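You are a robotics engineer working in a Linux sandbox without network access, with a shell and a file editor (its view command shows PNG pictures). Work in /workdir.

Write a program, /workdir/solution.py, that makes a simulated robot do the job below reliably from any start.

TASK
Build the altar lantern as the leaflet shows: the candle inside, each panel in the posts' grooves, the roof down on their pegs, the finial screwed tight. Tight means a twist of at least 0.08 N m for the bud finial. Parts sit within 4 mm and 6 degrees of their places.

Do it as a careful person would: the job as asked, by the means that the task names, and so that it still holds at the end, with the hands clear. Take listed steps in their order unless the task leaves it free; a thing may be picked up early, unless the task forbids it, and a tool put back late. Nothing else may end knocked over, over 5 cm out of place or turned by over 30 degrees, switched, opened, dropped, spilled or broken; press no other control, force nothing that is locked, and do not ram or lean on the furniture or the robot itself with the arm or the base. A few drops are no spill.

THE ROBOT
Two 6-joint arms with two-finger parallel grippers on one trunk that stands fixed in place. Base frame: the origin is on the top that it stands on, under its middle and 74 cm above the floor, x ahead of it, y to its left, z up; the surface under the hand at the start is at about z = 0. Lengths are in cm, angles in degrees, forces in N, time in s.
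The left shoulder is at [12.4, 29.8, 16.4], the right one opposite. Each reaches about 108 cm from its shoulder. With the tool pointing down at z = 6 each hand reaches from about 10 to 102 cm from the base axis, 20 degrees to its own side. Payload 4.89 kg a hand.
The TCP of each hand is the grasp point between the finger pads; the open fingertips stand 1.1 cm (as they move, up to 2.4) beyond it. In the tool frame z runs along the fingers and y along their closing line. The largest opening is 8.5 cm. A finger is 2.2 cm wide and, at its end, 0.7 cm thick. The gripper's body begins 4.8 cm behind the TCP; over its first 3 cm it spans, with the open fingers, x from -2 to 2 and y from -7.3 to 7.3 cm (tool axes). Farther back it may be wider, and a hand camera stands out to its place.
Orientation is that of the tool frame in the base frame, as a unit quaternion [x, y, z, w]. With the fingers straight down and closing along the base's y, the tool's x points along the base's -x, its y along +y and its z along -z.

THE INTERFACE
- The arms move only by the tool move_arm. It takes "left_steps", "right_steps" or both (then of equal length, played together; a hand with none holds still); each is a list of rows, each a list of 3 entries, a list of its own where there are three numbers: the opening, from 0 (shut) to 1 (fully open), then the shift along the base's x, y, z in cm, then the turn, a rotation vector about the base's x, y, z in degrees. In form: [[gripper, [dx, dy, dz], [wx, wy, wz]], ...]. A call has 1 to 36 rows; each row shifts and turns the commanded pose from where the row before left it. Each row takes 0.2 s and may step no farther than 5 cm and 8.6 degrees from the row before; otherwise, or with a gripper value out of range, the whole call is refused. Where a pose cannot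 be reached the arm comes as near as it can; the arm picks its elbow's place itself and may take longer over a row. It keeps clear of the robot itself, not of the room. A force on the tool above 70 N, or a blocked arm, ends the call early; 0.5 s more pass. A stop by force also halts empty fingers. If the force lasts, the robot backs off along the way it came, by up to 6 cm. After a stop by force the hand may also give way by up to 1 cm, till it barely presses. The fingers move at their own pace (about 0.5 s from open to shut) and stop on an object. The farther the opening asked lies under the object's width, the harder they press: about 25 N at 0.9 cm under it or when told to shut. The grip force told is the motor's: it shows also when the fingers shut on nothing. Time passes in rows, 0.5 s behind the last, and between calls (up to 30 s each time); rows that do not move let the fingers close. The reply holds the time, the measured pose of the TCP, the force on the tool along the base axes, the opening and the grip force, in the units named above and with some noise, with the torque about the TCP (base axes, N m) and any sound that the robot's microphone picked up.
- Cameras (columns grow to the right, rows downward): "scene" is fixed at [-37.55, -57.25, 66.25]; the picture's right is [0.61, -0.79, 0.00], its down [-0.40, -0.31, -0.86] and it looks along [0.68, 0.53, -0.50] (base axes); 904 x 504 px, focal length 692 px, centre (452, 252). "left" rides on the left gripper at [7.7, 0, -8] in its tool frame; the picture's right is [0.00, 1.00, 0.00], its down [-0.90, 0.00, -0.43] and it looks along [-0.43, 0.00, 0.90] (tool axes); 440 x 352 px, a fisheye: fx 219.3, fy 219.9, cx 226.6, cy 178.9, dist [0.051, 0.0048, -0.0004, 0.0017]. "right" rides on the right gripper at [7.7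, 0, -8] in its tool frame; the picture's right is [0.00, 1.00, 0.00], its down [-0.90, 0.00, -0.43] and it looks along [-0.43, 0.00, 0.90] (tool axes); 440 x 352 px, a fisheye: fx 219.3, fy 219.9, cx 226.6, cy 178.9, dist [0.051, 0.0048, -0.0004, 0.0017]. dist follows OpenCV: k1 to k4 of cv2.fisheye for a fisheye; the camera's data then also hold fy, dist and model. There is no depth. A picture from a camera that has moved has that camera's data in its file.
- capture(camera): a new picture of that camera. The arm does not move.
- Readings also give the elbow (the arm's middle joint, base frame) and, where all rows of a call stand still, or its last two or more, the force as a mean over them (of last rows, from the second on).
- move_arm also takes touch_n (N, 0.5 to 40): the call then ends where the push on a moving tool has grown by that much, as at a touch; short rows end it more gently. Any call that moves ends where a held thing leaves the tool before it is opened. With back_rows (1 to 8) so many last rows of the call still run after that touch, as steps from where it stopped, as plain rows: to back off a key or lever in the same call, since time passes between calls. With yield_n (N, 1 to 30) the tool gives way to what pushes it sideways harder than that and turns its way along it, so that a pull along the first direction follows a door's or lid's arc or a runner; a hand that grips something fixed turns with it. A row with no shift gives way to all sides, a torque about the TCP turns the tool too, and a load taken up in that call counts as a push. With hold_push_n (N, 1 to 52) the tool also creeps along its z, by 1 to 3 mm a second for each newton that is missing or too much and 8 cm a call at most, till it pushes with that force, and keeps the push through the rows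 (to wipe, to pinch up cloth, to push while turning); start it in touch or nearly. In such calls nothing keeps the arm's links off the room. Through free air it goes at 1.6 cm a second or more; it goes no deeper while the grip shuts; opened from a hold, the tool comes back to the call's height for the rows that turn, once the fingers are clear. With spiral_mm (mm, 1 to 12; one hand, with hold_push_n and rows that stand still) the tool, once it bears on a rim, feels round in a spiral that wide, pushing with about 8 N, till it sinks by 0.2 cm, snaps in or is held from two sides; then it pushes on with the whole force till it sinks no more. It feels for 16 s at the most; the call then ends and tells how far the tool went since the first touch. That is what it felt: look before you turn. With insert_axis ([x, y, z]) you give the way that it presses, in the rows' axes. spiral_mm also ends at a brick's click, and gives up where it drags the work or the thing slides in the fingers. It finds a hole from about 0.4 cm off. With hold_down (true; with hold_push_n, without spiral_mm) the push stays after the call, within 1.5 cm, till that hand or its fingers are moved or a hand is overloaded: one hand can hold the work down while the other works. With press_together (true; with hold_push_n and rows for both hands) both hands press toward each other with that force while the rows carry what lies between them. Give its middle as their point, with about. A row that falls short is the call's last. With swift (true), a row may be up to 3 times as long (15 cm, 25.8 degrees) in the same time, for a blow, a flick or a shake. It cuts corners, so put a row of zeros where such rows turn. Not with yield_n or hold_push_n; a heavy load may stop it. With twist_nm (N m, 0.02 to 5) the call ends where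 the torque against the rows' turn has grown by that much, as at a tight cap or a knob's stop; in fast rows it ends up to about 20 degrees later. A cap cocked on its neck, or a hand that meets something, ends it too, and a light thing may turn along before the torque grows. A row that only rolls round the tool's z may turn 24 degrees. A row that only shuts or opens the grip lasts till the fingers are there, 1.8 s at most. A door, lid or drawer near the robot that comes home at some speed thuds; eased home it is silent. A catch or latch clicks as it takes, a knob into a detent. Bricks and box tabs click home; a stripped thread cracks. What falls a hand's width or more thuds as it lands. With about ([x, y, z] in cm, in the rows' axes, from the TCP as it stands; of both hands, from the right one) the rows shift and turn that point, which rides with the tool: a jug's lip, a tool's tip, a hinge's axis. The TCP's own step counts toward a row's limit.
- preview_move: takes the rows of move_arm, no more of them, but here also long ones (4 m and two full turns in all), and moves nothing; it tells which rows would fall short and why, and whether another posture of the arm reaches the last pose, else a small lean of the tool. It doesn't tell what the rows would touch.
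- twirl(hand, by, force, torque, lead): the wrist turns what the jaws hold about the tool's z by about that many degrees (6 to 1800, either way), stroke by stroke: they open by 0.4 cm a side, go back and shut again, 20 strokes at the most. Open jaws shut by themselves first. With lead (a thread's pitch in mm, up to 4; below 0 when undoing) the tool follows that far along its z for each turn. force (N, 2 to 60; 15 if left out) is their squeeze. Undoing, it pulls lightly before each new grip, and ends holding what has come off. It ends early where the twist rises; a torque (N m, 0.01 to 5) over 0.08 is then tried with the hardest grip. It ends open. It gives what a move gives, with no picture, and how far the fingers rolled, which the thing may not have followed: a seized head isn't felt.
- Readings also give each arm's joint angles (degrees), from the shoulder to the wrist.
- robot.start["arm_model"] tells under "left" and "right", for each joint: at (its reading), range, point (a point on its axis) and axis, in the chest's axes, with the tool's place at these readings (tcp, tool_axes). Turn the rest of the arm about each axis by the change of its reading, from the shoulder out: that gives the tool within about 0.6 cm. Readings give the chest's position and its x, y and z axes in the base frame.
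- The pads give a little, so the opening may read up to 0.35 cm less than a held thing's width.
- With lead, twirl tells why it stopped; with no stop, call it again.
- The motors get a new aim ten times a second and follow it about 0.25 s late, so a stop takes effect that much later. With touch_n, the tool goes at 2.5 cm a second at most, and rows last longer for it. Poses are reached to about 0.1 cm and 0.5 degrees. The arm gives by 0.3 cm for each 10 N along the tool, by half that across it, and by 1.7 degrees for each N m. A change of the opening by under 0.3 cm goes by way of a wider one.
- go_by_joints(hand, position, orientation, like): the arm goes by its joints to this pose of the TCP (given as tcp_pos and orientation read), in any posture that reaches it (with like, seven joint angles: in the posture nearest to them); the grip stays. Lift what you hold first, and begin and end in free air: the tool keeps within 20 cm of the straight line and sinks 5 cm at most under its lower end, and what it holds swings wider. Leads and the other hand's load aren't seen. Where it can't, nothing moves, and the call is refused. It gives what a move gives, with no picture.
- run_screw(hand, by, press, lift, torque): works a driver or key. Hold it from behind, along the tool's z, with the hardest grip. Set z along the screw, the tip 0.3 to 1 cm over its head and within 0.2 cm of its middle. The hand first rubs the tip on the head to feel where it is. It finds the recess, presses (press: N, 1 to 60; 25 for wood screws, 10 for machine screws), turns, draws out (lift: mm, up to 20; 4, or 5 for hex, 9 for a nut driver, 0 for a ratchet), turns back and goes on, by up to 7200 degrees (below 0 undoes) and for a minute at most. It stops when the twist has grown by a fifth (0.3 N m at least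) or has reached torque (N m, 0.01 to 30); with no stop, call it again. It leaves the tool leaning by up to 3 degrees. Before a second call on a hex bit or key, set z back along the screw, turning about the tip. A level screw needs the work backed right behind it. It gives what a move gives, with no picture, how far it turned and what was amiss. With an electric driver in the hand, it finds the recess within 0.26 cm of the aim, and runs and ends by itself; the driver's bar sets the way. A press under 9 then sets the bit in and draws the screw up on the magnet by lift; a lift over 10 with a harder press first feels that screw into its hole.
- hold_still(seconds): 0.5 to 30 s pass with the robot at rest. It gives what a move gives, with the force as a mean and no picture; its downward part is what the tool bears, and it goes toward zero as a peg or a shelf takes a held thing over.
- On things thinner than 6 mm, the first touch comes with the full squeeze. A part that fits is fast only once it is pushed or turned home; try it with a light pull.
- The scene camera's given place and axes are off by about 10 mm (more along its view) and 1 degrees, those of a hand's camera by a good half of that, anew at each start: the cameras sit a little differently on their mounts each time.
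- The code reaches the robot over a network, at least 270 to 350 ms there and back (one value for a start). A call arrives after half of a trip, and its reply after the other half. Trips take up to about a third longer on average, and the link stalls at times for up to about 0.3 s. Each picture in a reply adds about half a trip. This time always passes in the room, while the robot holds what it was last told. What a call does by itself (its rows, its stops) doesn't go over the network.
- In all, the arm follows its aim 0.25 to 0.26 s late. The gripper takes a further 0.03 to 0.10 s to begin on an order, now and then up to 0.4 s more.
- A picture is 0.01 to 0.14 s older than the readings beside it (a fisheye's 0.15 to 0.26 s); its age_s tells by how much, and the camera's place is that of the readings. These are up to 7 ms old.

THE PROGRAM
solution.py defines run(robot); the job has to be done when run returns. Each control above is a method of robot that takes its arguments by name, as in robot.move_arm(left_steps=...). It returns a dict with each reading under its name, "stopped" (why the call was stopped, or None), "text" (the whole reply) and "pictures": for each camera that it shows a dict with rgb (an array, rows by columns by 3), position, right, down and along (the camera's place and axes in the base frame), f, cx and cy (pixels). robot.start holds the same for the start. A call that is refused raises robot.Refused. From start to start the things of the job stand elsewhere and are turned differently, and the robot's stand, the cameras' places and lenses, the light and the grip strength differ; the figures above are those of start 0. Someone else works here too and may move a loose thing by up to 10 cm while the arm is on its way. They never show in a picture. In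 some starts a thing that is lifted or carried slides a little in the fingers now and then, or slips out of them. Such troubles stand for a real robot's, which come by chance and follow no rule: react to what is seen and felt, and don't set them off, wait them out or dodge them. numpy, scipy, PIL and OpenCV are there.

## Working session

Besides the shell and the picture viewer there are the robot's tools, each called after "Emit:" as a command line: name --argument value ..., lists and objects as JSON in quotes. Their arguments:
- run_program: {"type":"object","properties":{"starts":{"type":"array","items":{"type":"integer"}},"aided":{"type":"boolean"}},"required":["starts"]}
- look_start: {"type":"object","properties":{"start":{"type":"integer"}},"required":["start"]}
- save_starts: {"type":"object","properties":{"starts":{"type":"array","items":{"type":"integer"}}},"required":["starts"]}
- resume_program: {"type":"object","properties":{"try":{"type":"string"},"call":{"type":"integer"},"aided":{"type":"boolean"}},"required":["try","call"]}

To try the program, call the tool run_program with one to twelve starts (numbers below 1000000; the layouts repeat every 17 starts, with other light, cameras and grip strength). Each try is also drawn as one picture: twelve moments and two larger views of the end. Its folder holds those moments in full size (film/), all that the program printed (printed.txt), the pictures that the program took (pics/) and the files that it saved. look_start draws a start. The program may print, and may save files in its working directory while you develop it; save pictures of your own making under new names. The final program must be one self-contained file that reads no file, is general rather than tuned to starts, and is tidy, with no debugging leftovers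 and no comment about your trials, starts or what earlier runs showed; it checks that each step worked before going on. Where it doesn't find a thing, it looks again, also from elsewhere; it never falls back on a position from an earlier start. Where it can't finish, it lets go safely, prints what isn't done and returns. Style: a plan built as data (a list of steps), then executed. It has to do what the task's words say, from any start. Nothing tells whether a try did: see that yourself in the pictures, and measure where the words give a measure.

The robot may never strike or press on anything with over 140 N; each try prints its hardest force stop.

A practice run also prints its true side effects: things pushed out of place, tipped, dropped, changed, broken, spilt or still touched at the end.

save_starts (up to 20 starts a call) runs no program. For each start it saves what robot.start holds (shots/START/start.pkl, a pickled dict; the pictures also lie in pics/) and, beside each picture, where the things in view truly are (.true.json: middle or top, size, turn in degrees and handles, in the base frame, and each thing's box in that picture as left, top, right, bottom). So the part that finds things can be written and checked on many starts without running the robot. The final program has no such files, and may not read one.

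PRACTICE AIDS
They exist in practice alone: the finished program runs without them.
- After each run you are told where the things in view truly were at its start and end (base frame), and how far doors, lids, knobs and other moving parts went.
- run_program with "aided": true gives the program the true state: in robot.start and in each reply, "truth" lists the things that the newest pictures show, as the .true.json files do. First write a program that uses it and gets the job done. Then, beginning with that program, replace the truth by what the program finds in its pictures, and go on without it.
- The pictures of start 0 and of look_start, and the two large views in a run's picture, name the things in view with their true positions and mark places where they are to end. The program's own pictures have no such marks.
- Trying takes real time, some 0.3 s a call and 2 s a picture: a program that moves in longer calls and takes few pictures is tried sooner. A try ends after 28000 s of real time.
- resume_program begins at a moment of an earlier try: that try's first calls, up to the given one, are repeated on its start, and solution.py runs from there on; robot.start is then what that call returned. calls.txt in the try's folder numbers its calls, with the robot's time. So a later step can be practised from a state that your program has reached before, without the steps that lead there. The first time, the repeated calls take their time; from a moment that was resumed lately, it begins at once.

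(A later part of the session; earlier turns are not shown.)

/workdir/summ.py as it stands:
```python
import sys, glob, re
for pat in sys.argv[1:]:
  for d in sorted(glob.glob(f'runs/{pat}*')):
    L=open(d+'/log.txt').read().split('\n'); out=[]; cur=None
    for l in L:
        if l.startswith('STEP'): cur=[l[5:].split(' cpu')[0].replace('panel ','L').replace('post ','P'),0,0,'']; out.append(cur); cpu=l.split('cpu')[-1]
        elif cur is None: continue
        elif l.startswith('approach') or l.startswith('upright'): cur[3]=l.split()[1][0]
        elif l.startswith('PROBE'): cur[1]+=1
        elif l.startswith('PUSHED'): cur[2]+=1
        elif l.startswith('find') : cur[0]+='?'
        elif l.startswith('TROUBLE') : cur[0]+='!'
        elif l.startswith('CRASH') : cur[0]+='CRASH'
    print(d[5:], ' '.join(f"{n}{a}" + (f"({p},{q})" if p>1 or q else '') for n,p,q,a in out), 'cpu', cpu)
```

Emit:
run_program --starts '[42,43,44,45,46,47,48,49,50,36,41,242]' --aided true

```text
start 42: the program ran to its end; ended at 1288 s after 599 calls; force stops 0; side effects: none; picture: runs/020_start42/film.png
truly, at the start (base frame, cm): lantern base middle [29.1, 1.2, 2.0], turned -166.0 degrees; battery candle middle [29.2, -39.0, 3.1], turned -85.0 degrees; lantern post middle [26.3, 28.1, 7.0], turned -36.0 degrees; pierced panel middle [39.9, 29.9, 5.4], turned 21.0 degrees; lantern post middle [30.0, 25.4, 7.0], turned -36.0 degrees; pierced panel middle [40.9, 27.1, 5.4], turned 21.0 degrees; lantern post middle [23.7, 24.5, 7.0], turned -36.0 degrees; pierced panel middle [42.0, 24.3, 5.4], turned 21.0 degrees; lantern post middle [27.4, 21.8, 7.0], turned -36.0 degrees; pierced panel middle [43.1, 21.5, 5.4], turned 21.0 degrees; lantern post middle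 [21.0, 20.8, 7.0], turned -36.0 degrees; pierced panel middle [44.2, 18.7, 5.4], turned 21.0 degrees; lantern post middle [24.8, 18.1, 7.0], turned -36.0 degrees; pierced panel middle [45.3, 15.9, 5.4], turned 21.0 degrees; lantern roof middle [32.0, -21.2, 3.2], turned -104.0 degrees; lantern leaflet middle [57.9, -11.8, 13.3], turned -90.0 degrees
truly, at the end (base frame, cm): lantern base middle [29.2, 1.2, 2.0], turned -166.0 degrees; lantern post middle [24.6, 6.0, 7.8], turned 134.0 degrees; lantern post middle [33.7, -3.6, 7.8], turned -46.0 degrees; pierced panel middle [30.5, -4.4, 8.2], turned 14.0 degrees; pierced panel middle [25.0, -2.8, 8.2], turned -46.0 degrees; lantern post middle [27.3, -5.1, 7.8], turned -106.0 degrees; pierced panel middle [23.7, 2.8, 8.2], turned -106.0 degrees; lantern post middle [22.7, -0.4, 7.8], turned -166.0 degrees; lantern roof middle [29.2, 1.2, 16.5], turned -106.0 degrees; bud finial middle [29.2, 1.2, 20.6], turned 24.0 degrees; post block middle [25.3, 23.2, 1.2], turned -126.0 degrees; lantern leaflet middle [57.9, -11.8, 13.3], turned -90.0 degrees; panel block middle [42.7, 22.9, 1.1], turned -69.0 degrees

start 43: the program ran to its end; ended at 1172 s after 546 calls; force stops 0; side effects: none; picture: runs/020_start43/film.png
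truly, at the start (base frame, cm): lantern base middle [39.0, -0.4, 2.0], turned 28.0 degrees; battery candle middle [16.8, -33.5, 3.1], turned 93.0 degrees; lantern post middle [18.3, 17.8, 7.0], turned -36.0 degrees; pierced panel middle [42.1, 31.9, 5.4], turned -4.0 degrees; lantern post middle [22.1, 15.1, 7.0], turned -36.0 degrees; pierced panel middle [41.9, 28.9, 5.4], turned -4.0 degrees; lantern post middle [15.7, 14.1, 7.0], turned -36.0 degrees; pierced panel middle [41.7, 26.0, 5.4], turned -4.0 degrees; lantern post middle [19.4, 11.4, 7.0], turned -36.0 degrees; pierced panel middle [41.5, 23.0, 5.4], turned -4.0 degrees; lantern post middle [13.1, 10.5, 7.0], turned -36.0 degrees; pierced panel middle [41.3, 20.0, 5.4], turned -4.0 degrees; lantern post middle [16.8, 7.8, 7.0], turned -36.0 degrees; pierced panel middle [41.1, 17.0, 5.4], turned -4.0 degrees; lantern roof middle [37.8, -30.3, 3.2], turned -67.0 degrees; bud finial middle [15.9, -26.6, 2.1], turned -127.0 degrees
truly, at the end (base frame, cm): lantern base middle [39.0, -0.3, 2.0], turned 27.0 degrees; lantern post middle [38.6, -6.9, 7.8], turned -94.0 degrees; pierced panel middle [35.8, -5.1, 8.2], turned -33.0 degrees; pierced panel middle [33.2, 0.1, 8.2], turned -94.0 degrees; lantern post middle [33.1, -3.3, 7.8], turned -154.0 degrees; lantern post middle [33.5, 3.3, 7.8], turned 146.0 degrees; lantern roof middle [39.0, -0.3, 16.5], turned -33.0 degrees; bud finial middle [39.0, -0.3, 20.6], turned -101.0 degrees; lantern leaflet middle [61.9, -1.0, 13.3], turned -90.0 degrees; panel block middle [41.5, 24.4, 1.1], turned -94.0 degrees; post block middle [17.6, 12.8, 1.2], turned -125.0 degrees

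start 44: the program ran to its end; ended at 1309 s after 626 calls; force stops 0; side effects: none; picture: runs/020_start44/film.png
truly, at the start (base frame, cm): lantern base middle [37.6, -2.6, 2.0], turned -72.0 degrees; battery candle middle [23.0, -4.1, 3.1], turned 59.0 degrees; lantern post middle [12.4, 16.9, 7.0], turned 17.0 degrees; pierced panel middle [39.1, 28.2, 5.4], turned -26.0 degrees; lantern post middle [16.8, 18.2, 7.0], turned 17.0 degrees; pierced panel middle [37.8, 25.6, 5.4], turned -26.0 degrees; lantern post middle [13.7, 12.6, 7.0], turned 17.0 degrees; pierced panel middle [36.4, 22.9, 5.4], turned -26.0 degrees; lantern post middle [18.1, 13.9, 7.0], turned 17.0 degrees; pierced panel middle [35.1, 20.2, 5.4], turned -26.0 degrees; lantern post middle [15.0, 8.3, 7.0], turned 17.0 degrees; pierced panel middle [33.7, 17.5, 5.4], turned -26.0 degrees; lantern post middle [19.4, 9.6, 7.0], turned 17.0 degrees; pierced panel middle [32.4, 14.8, 5.4], turned -26.0 degrees; lantern roof middle [34.7, -31.2, 3.2], turned -146.0 degrees; bud finial middle [16.2, -28.5, 2.1], turned 110.0 degrees
truly, at the end (base frame, cm): lantern base middle [37.6, -2.5, 2.0], turned -72.0 degrees; lantern post middle [35.6, 3.8, 7.8], turned 108.0 degrees; lantern post middle [39.6, -8.8, 7.8], turned -72.0 degrees; pierced panel middle [36.4, -8.1, 8.2], turned -12.0 degrees; pierced panel middle [32.1, -4.2, 8.2], turned -72.0 degrees; lantern post middle [33.1, -7.4, 7.8], turned -133.0 degrees; pierced panel middle [33.3, 1.3, 8.2], turned -132.0 degrees; lantern post middle [31.1, -1.1, 7.8], turned 168.0 degrees; lantern roof middle [37.5, -2.5, 16.5], turned -132.0 degrees; bud finial middle [37.5, -2.5, 20.6], turned 128.0 degrees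; lantern leaflet middle [60.7, -2.9, 13.3], turned -89.0 degrees; panel block middle [35.9, 21.7, 1.1], turned -117.0 degrees; post block middle [15.7, 13.4, 1.2], turned -73.0 degrees

start 45: the program ran to its end; ended at 205 s after 90 calls; force stops 0; side effects: none; picture: runs/020_start45/film.png
truly, at the start (base frame, cm): lantern base middle [24.6, -3.2, 2.0], turned 48.0 degrees; battery candle middle [9.1, 3.9, 3.1], turned -84.0 degrees; lantern post middle [18.6, 21.4, 7.0], turned 1.0 degrees; pierced panel middle [31.4, 30.7, 5.4], turned 8.0 degrees; lantern post middle [23.2, 21.5, 7.0], turned 1.0 degrees; pierced panel middle [31.8, 27.7, 5.4], turned 8.0 degrees; lantern post middle [18.7, 16.9, 7.0], turned 1.0 degrees; pierced panel middle [32.3, 24.8, 5.4], turned 8.0 degrees; lantern post middle [23.3, 17.0, 7.0], turned 1.0 degrees; pierced panel middle [32.7, 21.8, 5.4], turned 8.0 degrees; lantern post middle [18.9, 12.4, 7.0], turned 1.0 degrees; pierced panel middle [33.1, 18.8, 5.4], turned 8.0 degrees; lantern post middle [23.5, 12.5, 7.0], turned 1.0 degrees; pierced panel middle [33.5, 15.9, 5.4], turned 8.0 degrees; lantern roof middle [23.1, -29.1, 3.2], turned 0.0 degrees; bud finial middle [8.3, -14.1, 2.1], turned 52.0 degrees
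truly, at the end (base frame, cm): lantern base middle [24.6, -3.2, 2.0], turned 48.0 degrees; battery candle middle [9.1, 3.9, 3.1], turned -84.0 degrees; lantern post middle [18.6, 21.4, 7.0], turned 1.0 degrees; pierced panel middle [31.4, 30.7, 5.4], turned 8.0 degrees; lantern post middle [23.2, 21.5, 7.0], turned 1.0 degrees; pierced panel middle [31.8, 27.7, 5.4], turned 8.0 degrees; lantern post middle [18.7, 16.9, 7.0], turned 1.0 degrees; pierced panel middle [32.3, 24.8, 5.4], turned 8.0 degrees; lantern post middle [23.3, 17.0, 7.0], turned 1.0 degrees; pierced panel middle [32.7, 21.8, 5.4], turned 8.0 degrees; lantern post middle [18.9, 12.4, 7.0], turned 1.0 degrees; pierced panel middle [33.1, 18.8, 5.4], turned 8.0 degrees; lantern post middle [23.5, 12.5, 7.0], turned 1.0 degrees; pierced panel middle [33.5, 15.9, 5.4], turned 8.0 degrees; lantern roof middle [23.1, -29.1, 3.2], turned 0.0 degrees; bud finial middle [8.3, -14.1, 2.1], turned 52.0 degrees

start 46: the program ran to its end; ended at 1190 s after 570 calls; force stops 0; side effects: none; picture: runs/020_start46/film.png
truly, at the start (base frame, cm): lantern base middle [24.5, -3.1, 2.0], turned 159.0 degrees; battery candle middle [18.4, -26.0, 3.1], turned -108.0 degrees; lantern post middle [25.3, 25.3, 7.0], turned -18.0 degrees; pierced panel middle [38.6, 26.5, 5.4], turned -3.0 degrees; lantern post middle [29.7, 23.9, 7.0], turned -18.0 degrees; pierced panel middle [38.5, 23.5, 5.4], turned -3.0 degrees; lantern post middle [23.9, 21.0, 7.0], turned -18.0 degrees; pierced panel middle [38.4, 20.6, 5.4], turned -3.0 degrees; lantern post middle [28.2, 19.6, 7.0], turned -18.0 degrees; pierced panel middle [38.2, 17.6, 5.4], turned -3.0 degrees; lantern post middle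 [22.5, 16.7, 7.0], turned -18.0 degrees; pierced panel middle [38.1, 14.6, 5.4], turned -3.0 degrees; lantern post middle [26.8, 15.3, 7.0], turned -18.0 degrees; pierced panel middle [37.9, 11.6, 5.4], turned -3.0 degrees; lantern roof middle [40.0, -29.3, 3.2], turned 102.0 degrees; bud finial middle [17.2, -32.8, 2.1], turned -119.0 degrees
truly, at the end (base frame, cm): lantern base middle [24.5, -3.1, 2.0], turned 159.0 degrees; lantern post middle [23.5, 3.4, 7.8], turned 99.0 degrees; lantern post middle [25.5, -9.6, 7.8], turned -81.0 degrees; pierced panel middle [22.4, -8.4, 8.2], turned -21.0 degrees; lantern post middle [29.6, 1.1, 7.8], turned 39.0 degrees; pierced panel middle [18.8, -3.9, 8.2], turned -81.0 degrees; lantern post middle [19.3, -7.2, 7.8], turned -141.0 degrees; pierced panel middle [20.9, 1.4, 8.2], turned 38.0 degrees; pierced panel middle [26.6, 2.3, 8.2], turned -21.0 degrees; lantern post middle [18.3, -0.7, 7.8], turned 159.0 degrees; lantern roof middle [24.5, -3.1, 16.5], turned 98.0 degrees; bud finial middle [24.5, -3.1, 20.6], turned -81.0 degrees; post block middle [26.0, 20.3, 1.2], turned -107.0 degrees; panel block middle [38.3, 19.4, 1.1], turned -93.0 degrees; lantern leaflet middle [56.3, 4.5, 13.3], turned -90.0 degrees

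start 47: the program ran to its end; ended at 1281 s after 593 calls; force stops 0; side effects: none; picture: runs/020_start47/film.png
truly, at the start (base frame, cm): lantern base middle [13.8, 14.8, 2.0], turned -105.0 degrees; battery candle middle [46.8, 13.8, 3.1], turned 22.0 degrees; lantern post middle [27.6, 47.2, 7.0], turned -15.0 degrees; pierced panel middle [43.3, 45.9, 5.4], turned -1.0 degrees; lantern post middle [32.0, 46.0, 7.0], turned -15.0 degrees; pierced panel middle [43.3, 42.9, 5.4], turned -1.0 degrees; lantern post middle [26.4, 42.8, 7.0], turned -15.0 degrees; pierced panel middle [43.2, 39.9, 5.4], turned -1.0 degrees; lantern post middle [30.9, 41.6, 7.0], turned -15.0 degrees; pierced panel middle [43.1, 36.9, 5.4], turned -1.0 degrees; lantern post middle [25.3, 38.5, 7.0], turned -15.0 degrees; pierced panel middle [43.1, 33.9, 5.4], turned -1.0 degrees; lantern post middle [29.7, 37.3, 7.0], turned -15.0 degrees; pierced panel middle [43.0, 30.9, 5.4], turned -1.0 degrees; lantern roof middle [38.7, -3.2, 3.2], turned 24.0 degrees; bud finial middle [25.1, -19.2, 2.1], turned 60.0 degrees
truly, at the end (base frame, cm): lantern base middle [13.9, 14.8, 2.0], turned -105.0 degrees; lantern post middle [9.2, 19.4, 7.8], turned 136.0 degrees; lantern post middle [18.6, 10.1, 7.8], turned -45.0 degrees; pierced panel middle [15.5, 9.3, 8.2], turned 16.0 degrees; lantern post middle [15.6, 21.2, 7.8], turned 75.0 degrees; pierced panel middle [9.9, 10.7, 8.2], turned -44.0 degrees; lantern post middle [12.3, 8.4, 7.8], turned -105.0 degrees; pierced panel middle [8.4, 16.2, 8.2], turned 76.0 degrees; lantern post middle [20.3, 16.5, 7.8], turned 16.0 degrees; pierced panel middle [12.4, 20.3, 8.2], turned 16.0 degrees; lantern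 post middle [7.6, 13.0, 7.8], turned -165.0 degrees; pierced panel middle [18.0, 18.8, 8.2], turned -44.0 degrees; lantern roof middle [13.9, 14.8, 16.5], turned 16.0 degrees; bud finial middle [13.9, 14.8, 20.6], turned 78.0 degrees; post block middle [28.6, 42.0, 1.2], turned -104.0 degrees

start 48: the program ran to its end; ended at 1214 s after 581 calls; force stops 0; side effects: none; picture: runs/020_start48/film.png
truly, at the start (base frame, cm): lantern base middle [23.6, -9.9, 2.0], turned 11.0 degrees; battery candle middle [37.0, -44.7, 3.1], turned -30.0 degrees; lantern post middle [22.5, 24.1, 7.0], turned -21.0 degrees; pierced panel middle [39.0, 23.8, 5.4], turned -1.0 degrees; lantern post middle [26.8, 22.4, 7.0], turned -21.0 degrees; pierced panel middle [39.0, 20.8, 5.4], turned -1.0 degrees; lantern post middle [20.8, 19.9, 7.0], turned -21.0 degrees; pierced panel middle [38.9, 17.8, 5.4], turned -1.0 degrees; lantern post middle [25.1, 18.2, 7.0], turned -21.0 degrees; pierced panel middle [38.9, 14.8, 5.4], turned -1.0 degrees; lantern post middle [19.2, 15.7, 7.0], turned -21.0 degrees; pierced panel middle [38.9, 11.8, 5.4], turned -1.0 degrees; lantern post middle [23.5, 14.0, 7.0], turned -21.0 degrees; pierced panel middle [38.8, 8.8, 5.4], turned -1.0 degrees; lantern roof middle [31.5, -30.5, 3.2], turned -90.0 degrees; bud finial middle [11.5, -25.6, 2.1], turned 42.0 degrees
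truly, at the end (base frame, cm): lantern base middle [23.6, -9.9, 2.0], turned 10.0 degrees; lantern post middle [19.3, -4.9, 7.8], turned 130.0 degrees; pierced panel middle [19.2, -13.6, 8.2], turned -50.0 degrees; lantern post middle [21.4, -16.1, 7.8], turned -110.0 degrees; pierced panel middle [18.2, -7.9, 8.2], turned 70.0 degrees; lantern post middle [17.1, -11.1, 7.8], turned -170.0 degrees; lantern roof middle [23.6, -9.9, 16.5], turned -50.0 degrees; bud finial middle [23.6, -9.9, 20.6], turned 56.0 degrees; lantern leaflet middle [54.6, -7.2, 13.3], turned -90.0 degrees; post block middle [23.0, 19.0, 1.2], turned -111.0 degrees; panel block middle [38.9, 16.4, 1.1], turned -91.0 degrees

start 49: the program ran to its end; ended at 1281 s after 577 calls; force stops 0; side effects: none; picture: runs/020_start49/film.png
truly, at the start (base frame, cm): lantern base middle [8.2, -17.8, 2.0], turned 120.0 degrees; battery candle middle [33.0, -10.7, 3.1], turned 168.0 degrees; lantern post middle [10.7, 12.9, 7.0], turned 27.0 degrees; pierced panel middle [34.1, 15.2, 5.4], turned -8.0 degrees; lantern post middle [14.8, 15.0, 7.0], turned 27.0 degrees; pierced panel middle [33.6, 12.2, 5.4], turned -8.0 degrees; lantern post middle [12.8, 8.9, 7.0], turned 27.0 degrees; pierced panel middle [33.2, 9.3, 5.4], turned -8.0 degrees; lantern post middle [16.9, 11.0, 7.0], turned 27.0 degrees; pierced panel middle [32.7, 6.3, 5.4], turned -8.0 degrees; lantern post middle [14.8, 4.9, 7.0], turned 27.0 degrees; pierced panel middle [32.3, 3.3, 5.4], turned -8.0 degrees; lantern post middle [18.9, 7.0, 7.0], turned 27.0 degrees; pierced panel middle [31.9, 0.4, 5.4], turned -8.0 degrees; lantern roof middle [30.7, -27.6, 3.2], turned -5.0 degrees; bud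 finial middle [21.0, -42.5, 2.1], turned 76.0 degrees
truly, at the end (base frame, cm): lantern base middle [8.1, -17.7, 2.0], turned 121.0 degrees; pierced panel middle [3.1, -20.6, 8.2], turned -59.0 degrees; lantern post middle [4.9, -23.5, 7.8], turned -119.0 degrees; lantern post middle [1.5, -17.8, 7.8], turned -179.0 degrees; lantern roof middle [8.1, -17.7, 16.5], turned 1.0 degrees; bud finial middle [8.1, -17.7, 20.6], turned 78.0 degrees; post block middle [14.9, 9.9, 1.2], turned -63.0 degrees; panel block middle [33.0, 7.8, 1.1], turned -98.0 degrees

start 50: the program ran to its end; ended at 751 s after 385 calls; force stops 0; side effects: none; picture: runs/020_start50/film.png
truly, at the start (base frame, cm): lantern base middle [35.1, 8.2, 2.0], turned 102.0 degrees; battery candle middle [20.9, -24.6, 3.1], turned 76.0 degrees; lantern post middle [12.6, 23.8, 7.0], turned 1.0 degrees; pierced panel middle [41.2, 44.8, 5.4], turned -3.0 degrees; lantern post middle [17.2, 23.9, 7.0], turned 2.0 degrees; pierced panel middle [41.0, 41.8, 5.4], turned -3.0 degrees; lantern post middle [12.7, 19.3, 7.0], turned 1.0 degrees; pierced panel middle [40.9, 38.8, 5.4], turned -3.0 degrees; lantern post middle [17.3, 19.4, 7.0], turned 1.0 degrees; pierced panel middle [40.7, 35.8, 5.4], turned -3.0 degrees; lantern post middle [12.8, 14.8, 7.0], turned 1.0 degrees; pierced panel middle [40.6, 32.8, 5.4], turned -3.0 degrees; lantern post middle [17.4, 14.9, 7.0], turned 1.0 degrees; pierced panel middle [40.5, 29.8, 5.4], turned -3.0 degrees; lantern roof middle [37.5, -16.1, 3.2], turned -120.0 degrees; bud finial middle [8.4, -4.7, 2.1], turned -91.0 degrees
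truly, at the end (base frame, cm): lantern base middle [35.1, 8.2, 2.0], turned 102.0 degrees; battery candle middle [35.1, 8.2, 6.3], turned 118.0 degrees; lantern post middle [33.8, 14.6, 7.8], turned 101.0 degrees; pierced panel middle [41.2, 44.9, 5.4], turned -3.0 degrees; lantern post middle [36.4, 1.7, 7.8], turned -77.0 degrees; pierced panel middle [41.0, 41.9, 5.4], turned -3.0 degrees; lantern post middle [40.0, 12.5, 7.8], turned 41.0 degrees; pierced panel middle [40.9, 38.9, 5.4], turned -3.0 degrees; lantern post middle [30.1, 3.8, 7.8], turned -139.0 degrees; pierced panel middle [22.7, 11.5, 0.3], turned 158.0 degrees; lantern post middle [41.4, 6.1, 7.8], turned -18.0 degrees; pierced panel middle [37.0, 13.6, 8.2], turned -19.0 degrees; lantern post middle [28.8, 10.3, 7.8], turned 162.0 degrees; pierced panel middle [40.7, 9.3, 8.2], turned 101.0 degrees; lantern roof middle [32.4, -16.0, 3.2], turned -119.0 degrees; bud finial middle [8.4, -4.7, 2.1], turned -91.0 degrees

start 36: the program ran to its end; ended at 1199 s after 541 calls; force stops 0; side effects: none; picture: runs/020_start36/film.png
truly, at the start (base frame, cm): lantern base middle [19.9, 5.3, 2.0], turned 147.0 degrees; battery candle middle [14.4, -11.6, 3.1], turned -33.0 degrees; lantern post middle [14.6, 30.4, 7.0], turned -5.0 degrees; pierced panel middle [37.5, 27.0, 5.4], turned 1.0 degrees; lantern post middle [19.1, 30.0, 7.0], turned -5.0 degrees; pierced panel middle [37.5, 24.0, 5.4], turned 1.0 degrees; lantern post middle [14.2, 25.9, 7.0], turned -5.0 degrees; pierced panel middle [37.5, 21.0, 5.4], turned 1.0 degrees; lantern post middle [18.7, 25.5, 7.0], turned -5.0 degrees; pierced panel middle [37.5, 18.0, 5.4], turned 1.0 degrees; lantern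 post middle [13.7, 21.4, 7.0], turned -6.0 degrees; pierced panel middle [37.6, 15.0, 5.4], turned 1.0 degrees; lantern post middle [18.3, 21.0, 7.0], turned -5.0 degrees; pierced panel middle [37.6, 12.0, 5.4], turned 1.0 degrees; lantern roof middle [30.3, -23.7, 3.2], turned 175.0 degrees; bud finial middle [37.3, -7.8, 2.1], turned -20.0 degrees
truly, at the end (base frame, cm): lantern base middle [19.9, 5.3, 2.0], turned 147.0 degrees; battery candle middle [19.9, 5.4, 6.3], turned -6.0 degrees; pierced panel middle [22.6, 0.3, 8.2], turned 28.0 degrees; pierced panel middle [16.8, 0.5, 8.2], turned -32.0 degrees; lantern post middle [25.8, 8.4, 7.8], turned 28.0 degrees; pierced panel middle [14.2, 5.6, 8.2], turned 88.0 degrees; lantern post middle [14.0, 2.3, 7.8], turned -153.0 degrees; pierced panel middle [17.2, 10.4, 8.2], turned 28.0 degrees; lantern post middle [25.5, 1.8, 7.8], turned -32.0 degrees; pierced panel middle [23.0, 10.2, 8.2], turned -32.0 degrees; lantern post middle [14.3, 8.9, 7.8], turned 147.0 degrees; pierced panel middle [25.6, 5.1, 8.2], turned 88.0 degrees; lantern roof middle [19.9, 5.4, 16.5], turned -152.0 degrees; bud finial middle [19.9, 5.4, 20.6], turned 8.0 degrees; post block middle [16.5, 25.7, 1.2], turned -95.0 degrees; panel block middle [37.5, 19.7, 1.1], turned -89.0 degrees

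start 41: the program ran to its end; ended at 1229 s after 577 calls; force stops 0; side effects: none; picture: runs/020_start41/film.png
truly, at the start (base frame, cm): lantern base middle [28.0, -2.4, 2.0], turned -90.0 degrees; battery candle middle [14.7, -5.3, 3.1], turned -162.0 degrees; lantern post middle [18.4, 20.1, 7.0], turned 12.0 degrees; pierced panel middle [35.4, 25.1, 5.4], turned -6.0 degrees; lantern post middle [22.9, 21.0, 7.0], turned 12.0 degrees; pierced panel middle [35.1, 22.1, 5.4], turned -6.0 degrees; lantern post middle [19.3, 15.7, 7.0], turned 12.0 degrees; pierced panel middle [34.8, 19.1, 5.4], turned -6.0 degrees; lantern post middle [23.8, 16.6, 7.0], turned 12.0 degrees; pierced panel middle [34.5, 16.1, 5.4], turned -6.0 degrees; lantern post middle [20.2, 11.2, 7.0], turned 12.0 degrees; pierced panel middle [34.2, 13.1, 5.4], turned -6.0 degrees; lantern post middle [24.7, 12.2, 7.0], turned 12.0 degrees; pierced panel middle [33.9, 10.2, 5.4], turned -6.0 degrees; lantern roof middle [31.9, -31.6, 3.2], turned -73.0 degrees; bud finial middle [16.1, -20.5, 2.1], turned -35.0 degrees
truly, at the end (base frame, cm): lantern base middle [28.0, -2.5, 2.0], turned -91.0 degrees; lantern post middle [28.0, 4.1, 7.8], turned 90.0 degrees; lantern post middle [27.9, -9.1, 7.8], turned -91.0 degrees; pierced panel middle [25.0, -7.4, 8.2], turned -30.0 degrees; lantern post middle [33.7, 0.8, 7.8], turned 29.0 degrees; pierced panel middle [22.2, -2.4, 8.2], turned -90.0 degrees; lantern post middle [22.2, -5.7, 7.8], turned -150.0 degrees; pierced panel middle [25.1, 2.5, 8.2], turned 30.0 degrees; pierced panel middle [30.9, 2.5, 8.2], turned -30.0 degrees; lantern post middle [22.2, 0.9, 7.8], turned 150.0 degrees; lantern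 roof middle [27.9, -2.5, 16.5], turned -30.0 degrees; bud finial middle [27.9, -2.5, 20.6], turned -2.0 degrees; post block middle [21.4, 16.2, 1.2], turned -79.0 degrees; panel block middle [34.7, 17.7, 1.1], turned -96.0 degrees; lantern leaflet middle [56.5, -11.6, 13.3], turned -90.0 degrees

start 242: the program ran to its end; ended at 1194 s after 541 calls; force stops 0; side effects: none; picture: runs/020_start242/film.png
truly, at the start (base frame, cm): lantern base middle [38.0, -1.2, 2.0], turned 1.0 degrees; battery candle middle [24.5, -11.0, 3.1], turned -25.0 degrees; lantern post middle [20.3, 20.7, 7.0], turned 14.0 degrees; pierced panel middle [39.2, 34.8, 5.4], turned 0.0 degrees; lantern post middle [24.8, 21.8, 7.0], turned 14.0 degrees; pierced panel middle [39.2, 31.8, 5.4], turned 0.0 degrees; lantern post middle [21.4, 16.3, 7.0], turned 14.0 degrees; pierced panel middle [39.2, 28.8, 5.4], turned 0.0 degrees; lantern post middle [25.9, 17.4, 7.0], turned 14.0 degrees; pierced panel middle [39.1, 25.8, 5.4], turned 0.0 degrees; lantern post middle [22.5, 12.0, 7.0], turned 14.0 degrees; pierced panel middle [39.1, 22.8, 5.4], turned 0.0 degrees; lantern post middle [27.0, 13.1, 7.0], turned 14.0 degrees; pierced panel middle [39.1, 19.8, 5.4], turned 0.0 degrees; lantern roof middle [39.6, -23.7, 3.2], turned -86.0 degrees; bud finial middle [22.9, -26.6, 2.1], turned -91.0 degrees
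truly, at the end (base frame, cm): lantern base middle [38.0, -1.1, 2.0], turned 0.0 degrees; lantern post middle [34.7, 4.6, 7.8], turned 120.0 degrees; lantern post middle [41.3, -6.9, 7.8], turned -60.0 degrees; pierced panel middle [38.0, -6.9, 8.2], turned 0.0 degrees; lantern post middle [41.3, 4.6, 7.8], turned 60.0 degrees; pierced panel middle [33.0, -4.0, 8.2], turned -60.0 degrees; lantern post middle [34.7, -6.9, 7.8], turned -120.0 degrees; pierced panel middle [33.0, 1.7, 8.2], turned -119.0 degrees; lantern post middle [44.6, -1.1, 7.8], turned 0.0 degrees; pierced panel middle [38.0, 4.6, 8.2], turned 0.0 degrees; lantern post middle [31.4, -1.2, 7.8], turned -180.0 degrees; lantern roof middle [37.9, -1.2, 16.5], turned -60.0 degrees; bud finial middle [37.9, -1.2, 20.6], turned -58.0 degrees; lantern leaflet middle [58.8, 13.1, 13.3], turned -92.0 degrees; post block middle [23.5, 16.9, 1.2], turned -76.0 degrees; panel block middle [39.2, 27.3, 1.1], turned -89.0 degrees
```

```bash
cd /workdir; ls; ls src; wc -l src/*; python summ.py 020
```

```text
build.sh
cal.pkl
cal1.py
data.py
dev.py
exp.py
exp_collect.py
heldset.py
lib.py
mock.py
mont.py
ov.py
ovl.py
pics
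runs
rv.py
shots
solution.py
src
start0
summ.py
t.py
t1.py
t10.py
t2.py
t3.py
t4.py
t5.py
t6.py
t7.py
t8.py
t9.py
view
a_head.py
b_arm.py
c_shapes.py
d_sight.py
e_survey.py
exp.py
exp2.py
exp3.py
f_bench.py
g_build.py
h_plan.py
x_dev.py
   11 src/a_head.py
  322 src/b_arm.py
  122 src/c_shapes.py
  248 src/d_sight.py
  101 src/e_survey.py
  170 src/exp.py
  178 src/exp2.py
   15 src/exp3.py
  224 src/f_bench.py
  268 src/g_build.py
   15 src/h_plan.py
   24 src/x_dev.py
 1698 total
020_start242 candlel P1l P2l P3l P4l P5l P6l(1,2) L1l L2l L3l L4l L5l L6l roofl finial on its studl finial tightl cpu  89
020_start36 candlel P1r P2r P3r P4r P5r P6r L1r L2r L3r L4r L5r L6r roofr finial on its studr finial tightr cpu  92
020_start41 candlel(1,1) P1l P2l P3l(2,5) P4l P5l(1,1) P6l L1l L2l(1,1) L3l L4l L5r L6r roofr finial on its studl finial tightl cpu  91
020_start42 candlel P1l P2l(1,1) P3l P4l(1,3) P5l(1,1) P6l L1l L2l(2,1) L3l L4l L5l L6l roofl finial on its studl finial tightl cpu  85
020_start43 candlel P1l P2l P3l P4l(1,1) P5l P6l L1l L2l L3l L4l L5l L6l roofl finial on its studl finial tightl cpu  89
020_start44 candlel(2,1) P1l P2l P3l P4l(2,5) P5l P6l(1,1) L1l L2l L3l L4l L5l L6l roofl finial on its stud?l finial tightl cpu  86
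020_start45 candleCRASH cpu  42
020_start46 candlel P1l(1,3) P2l P3l P4l P5l P6l L1l L2l L3l(2,1) L4l L5l L6l(1,1) roofl finial on its studl finial tightl cpu  86
020_start47 candlel(1,1) P1r(2,5) P2l(1,1) P3l(1,1) P4r P5l P6l L1r L2r L3r L4l L5l L6l roofl finial on its studl finial tightl cpu  91
020_start48 candler P1r P2r P3r P4r P5r P6r L1r L2r L3r L4r L5r L6r roofr finial on its studl finial tightl cpu  87
020_start49 candle?l P1l P2l P3r P4r P5l(1,1) P6l L1l L2l L3r L4r L5l L6l roofl finial on its studl finial tightl cpu  91
020_start50 candlel P1l P2l(1,1) P3r P4r(1,1) P5l P6r(1,1) L1r L2r L3CRASHr cpu  66
```

```bash
cd /workdir; tail -40 runs/020_start45/log.txt; cat runs/020_start45/printed.txt | tail -30
```

```text
   preview every row is in reach
   [183] l 31r  pose=[ 27.47  -4.17  17.93 157.99  -0.07] miss=[-0.28  1.25  1.65] F=[ 0.1 -0.8  0. ] w=8.5 g=0.0  
   look #24
   preview every row is in reach
   [187] l 11r  pose=[  23.87    7.67   24.   -141.83    0.15] miss=[ 0.38  0.07 -0.83] F=[ 1.   0.  -0.3] w=8.5 g=0.1  
   look #25
   preview every row is in reach
   [191] l 11r  pose=[ 24.39  -0.16  17.97 -81.72   0.07] miss=[ 1.83 -0.25  2.05] F=[0.7 0.6 0.1] w=8.5 g=0.1  
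   look #26
   preview every row is in reach
   [196] l 11r  pose=[ 22.16   7.43  23.89 -21.9    0.07] miss=[-1.64 -0.11 -1.93] F=[ 0.5 -0.1 -0.8] w=8.5 g=0.1  
   look #27
   preview every row is in reach
   [200] l 11r  pose=[22.26 -5.19 17.8  38.17 -0.25] miss=[ 0.1  -1.24  0.35] F=[ 0.4 -0.4  0.6] w=8.5 g=0.0  
   look #28
   preview every row is in reach
   [204] l 11r  pose=[34.36 -7.74 24.08 98.51 -0.  ] miss=[-0.79  1.3  -0.03] F=[ 0.4  0.  -0.2] w=8.5 g=0.0  
   look #29
calibrate left 6 (np.float64(0.9641762901951381), np.float64(2710.47501161002)) [-0.52  0.46 -0.91 -0.44 -0.02  0.03  0.01 -0.    0.04] [ 24.66  -3.17 -11.52]
find base [(0.84, 0.96, array([ 24.65,  -3.16, -11.6 ]))]
find roof [(0.82, 0.92, array([ 23.16, -29.07,  -0.2 ]))]
find post rack [(0.6, 0.91, array([21.  , 17.  ,  1.48])), (0.6, 0.75, array([  21.  ,   16.97, -178.5 ]))]
find panel rack [(0.64, 0.93, array([32.45, 23.29,  8.05]))]
find candle [(0.9, 1.0, array([9.11, 3.9 , 0.  ]))]
find finial [(0.78, 0.96, array([  8.24, -14.12,   0.  ]))]
FOUND [] {'base': array([ 24.65,  -3.16, -11.6 ]), 'roof': array([ 23.16, -29.07,  -0.2 ]), 'post rack': array([21.  , 17.  ,  1.48]), 'panel rack': array([32.45, 23.29,  8.05]), 'candle': array([9.11, 3.9 , 0.  ]), 'finial': array([  8.24, -14.12,   0.  ])} cpu 42
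STEP candle cpu 42
grasps [] 0
CRASH Traceback (most recent call last):
  File "solution.py", line 1343, in run
    log('STEP', step.name, 'cpu %.0f' % (time.process_time() - t0)); step.action(b, step)
                                                                     ~~~~~~~~~~~^^^^^^^^^
  File "solution.py", line 1254, in mount
    grasp = self.take(part, seat)
  File "solution.py", line 1163, in take
    grasp = self.approach(part, seat)
  File "solution.py", line 1127, in approach
    raise Trouble('no arm can take it to its place')
<run_path>.Trouble: no arm can take it to its place
```

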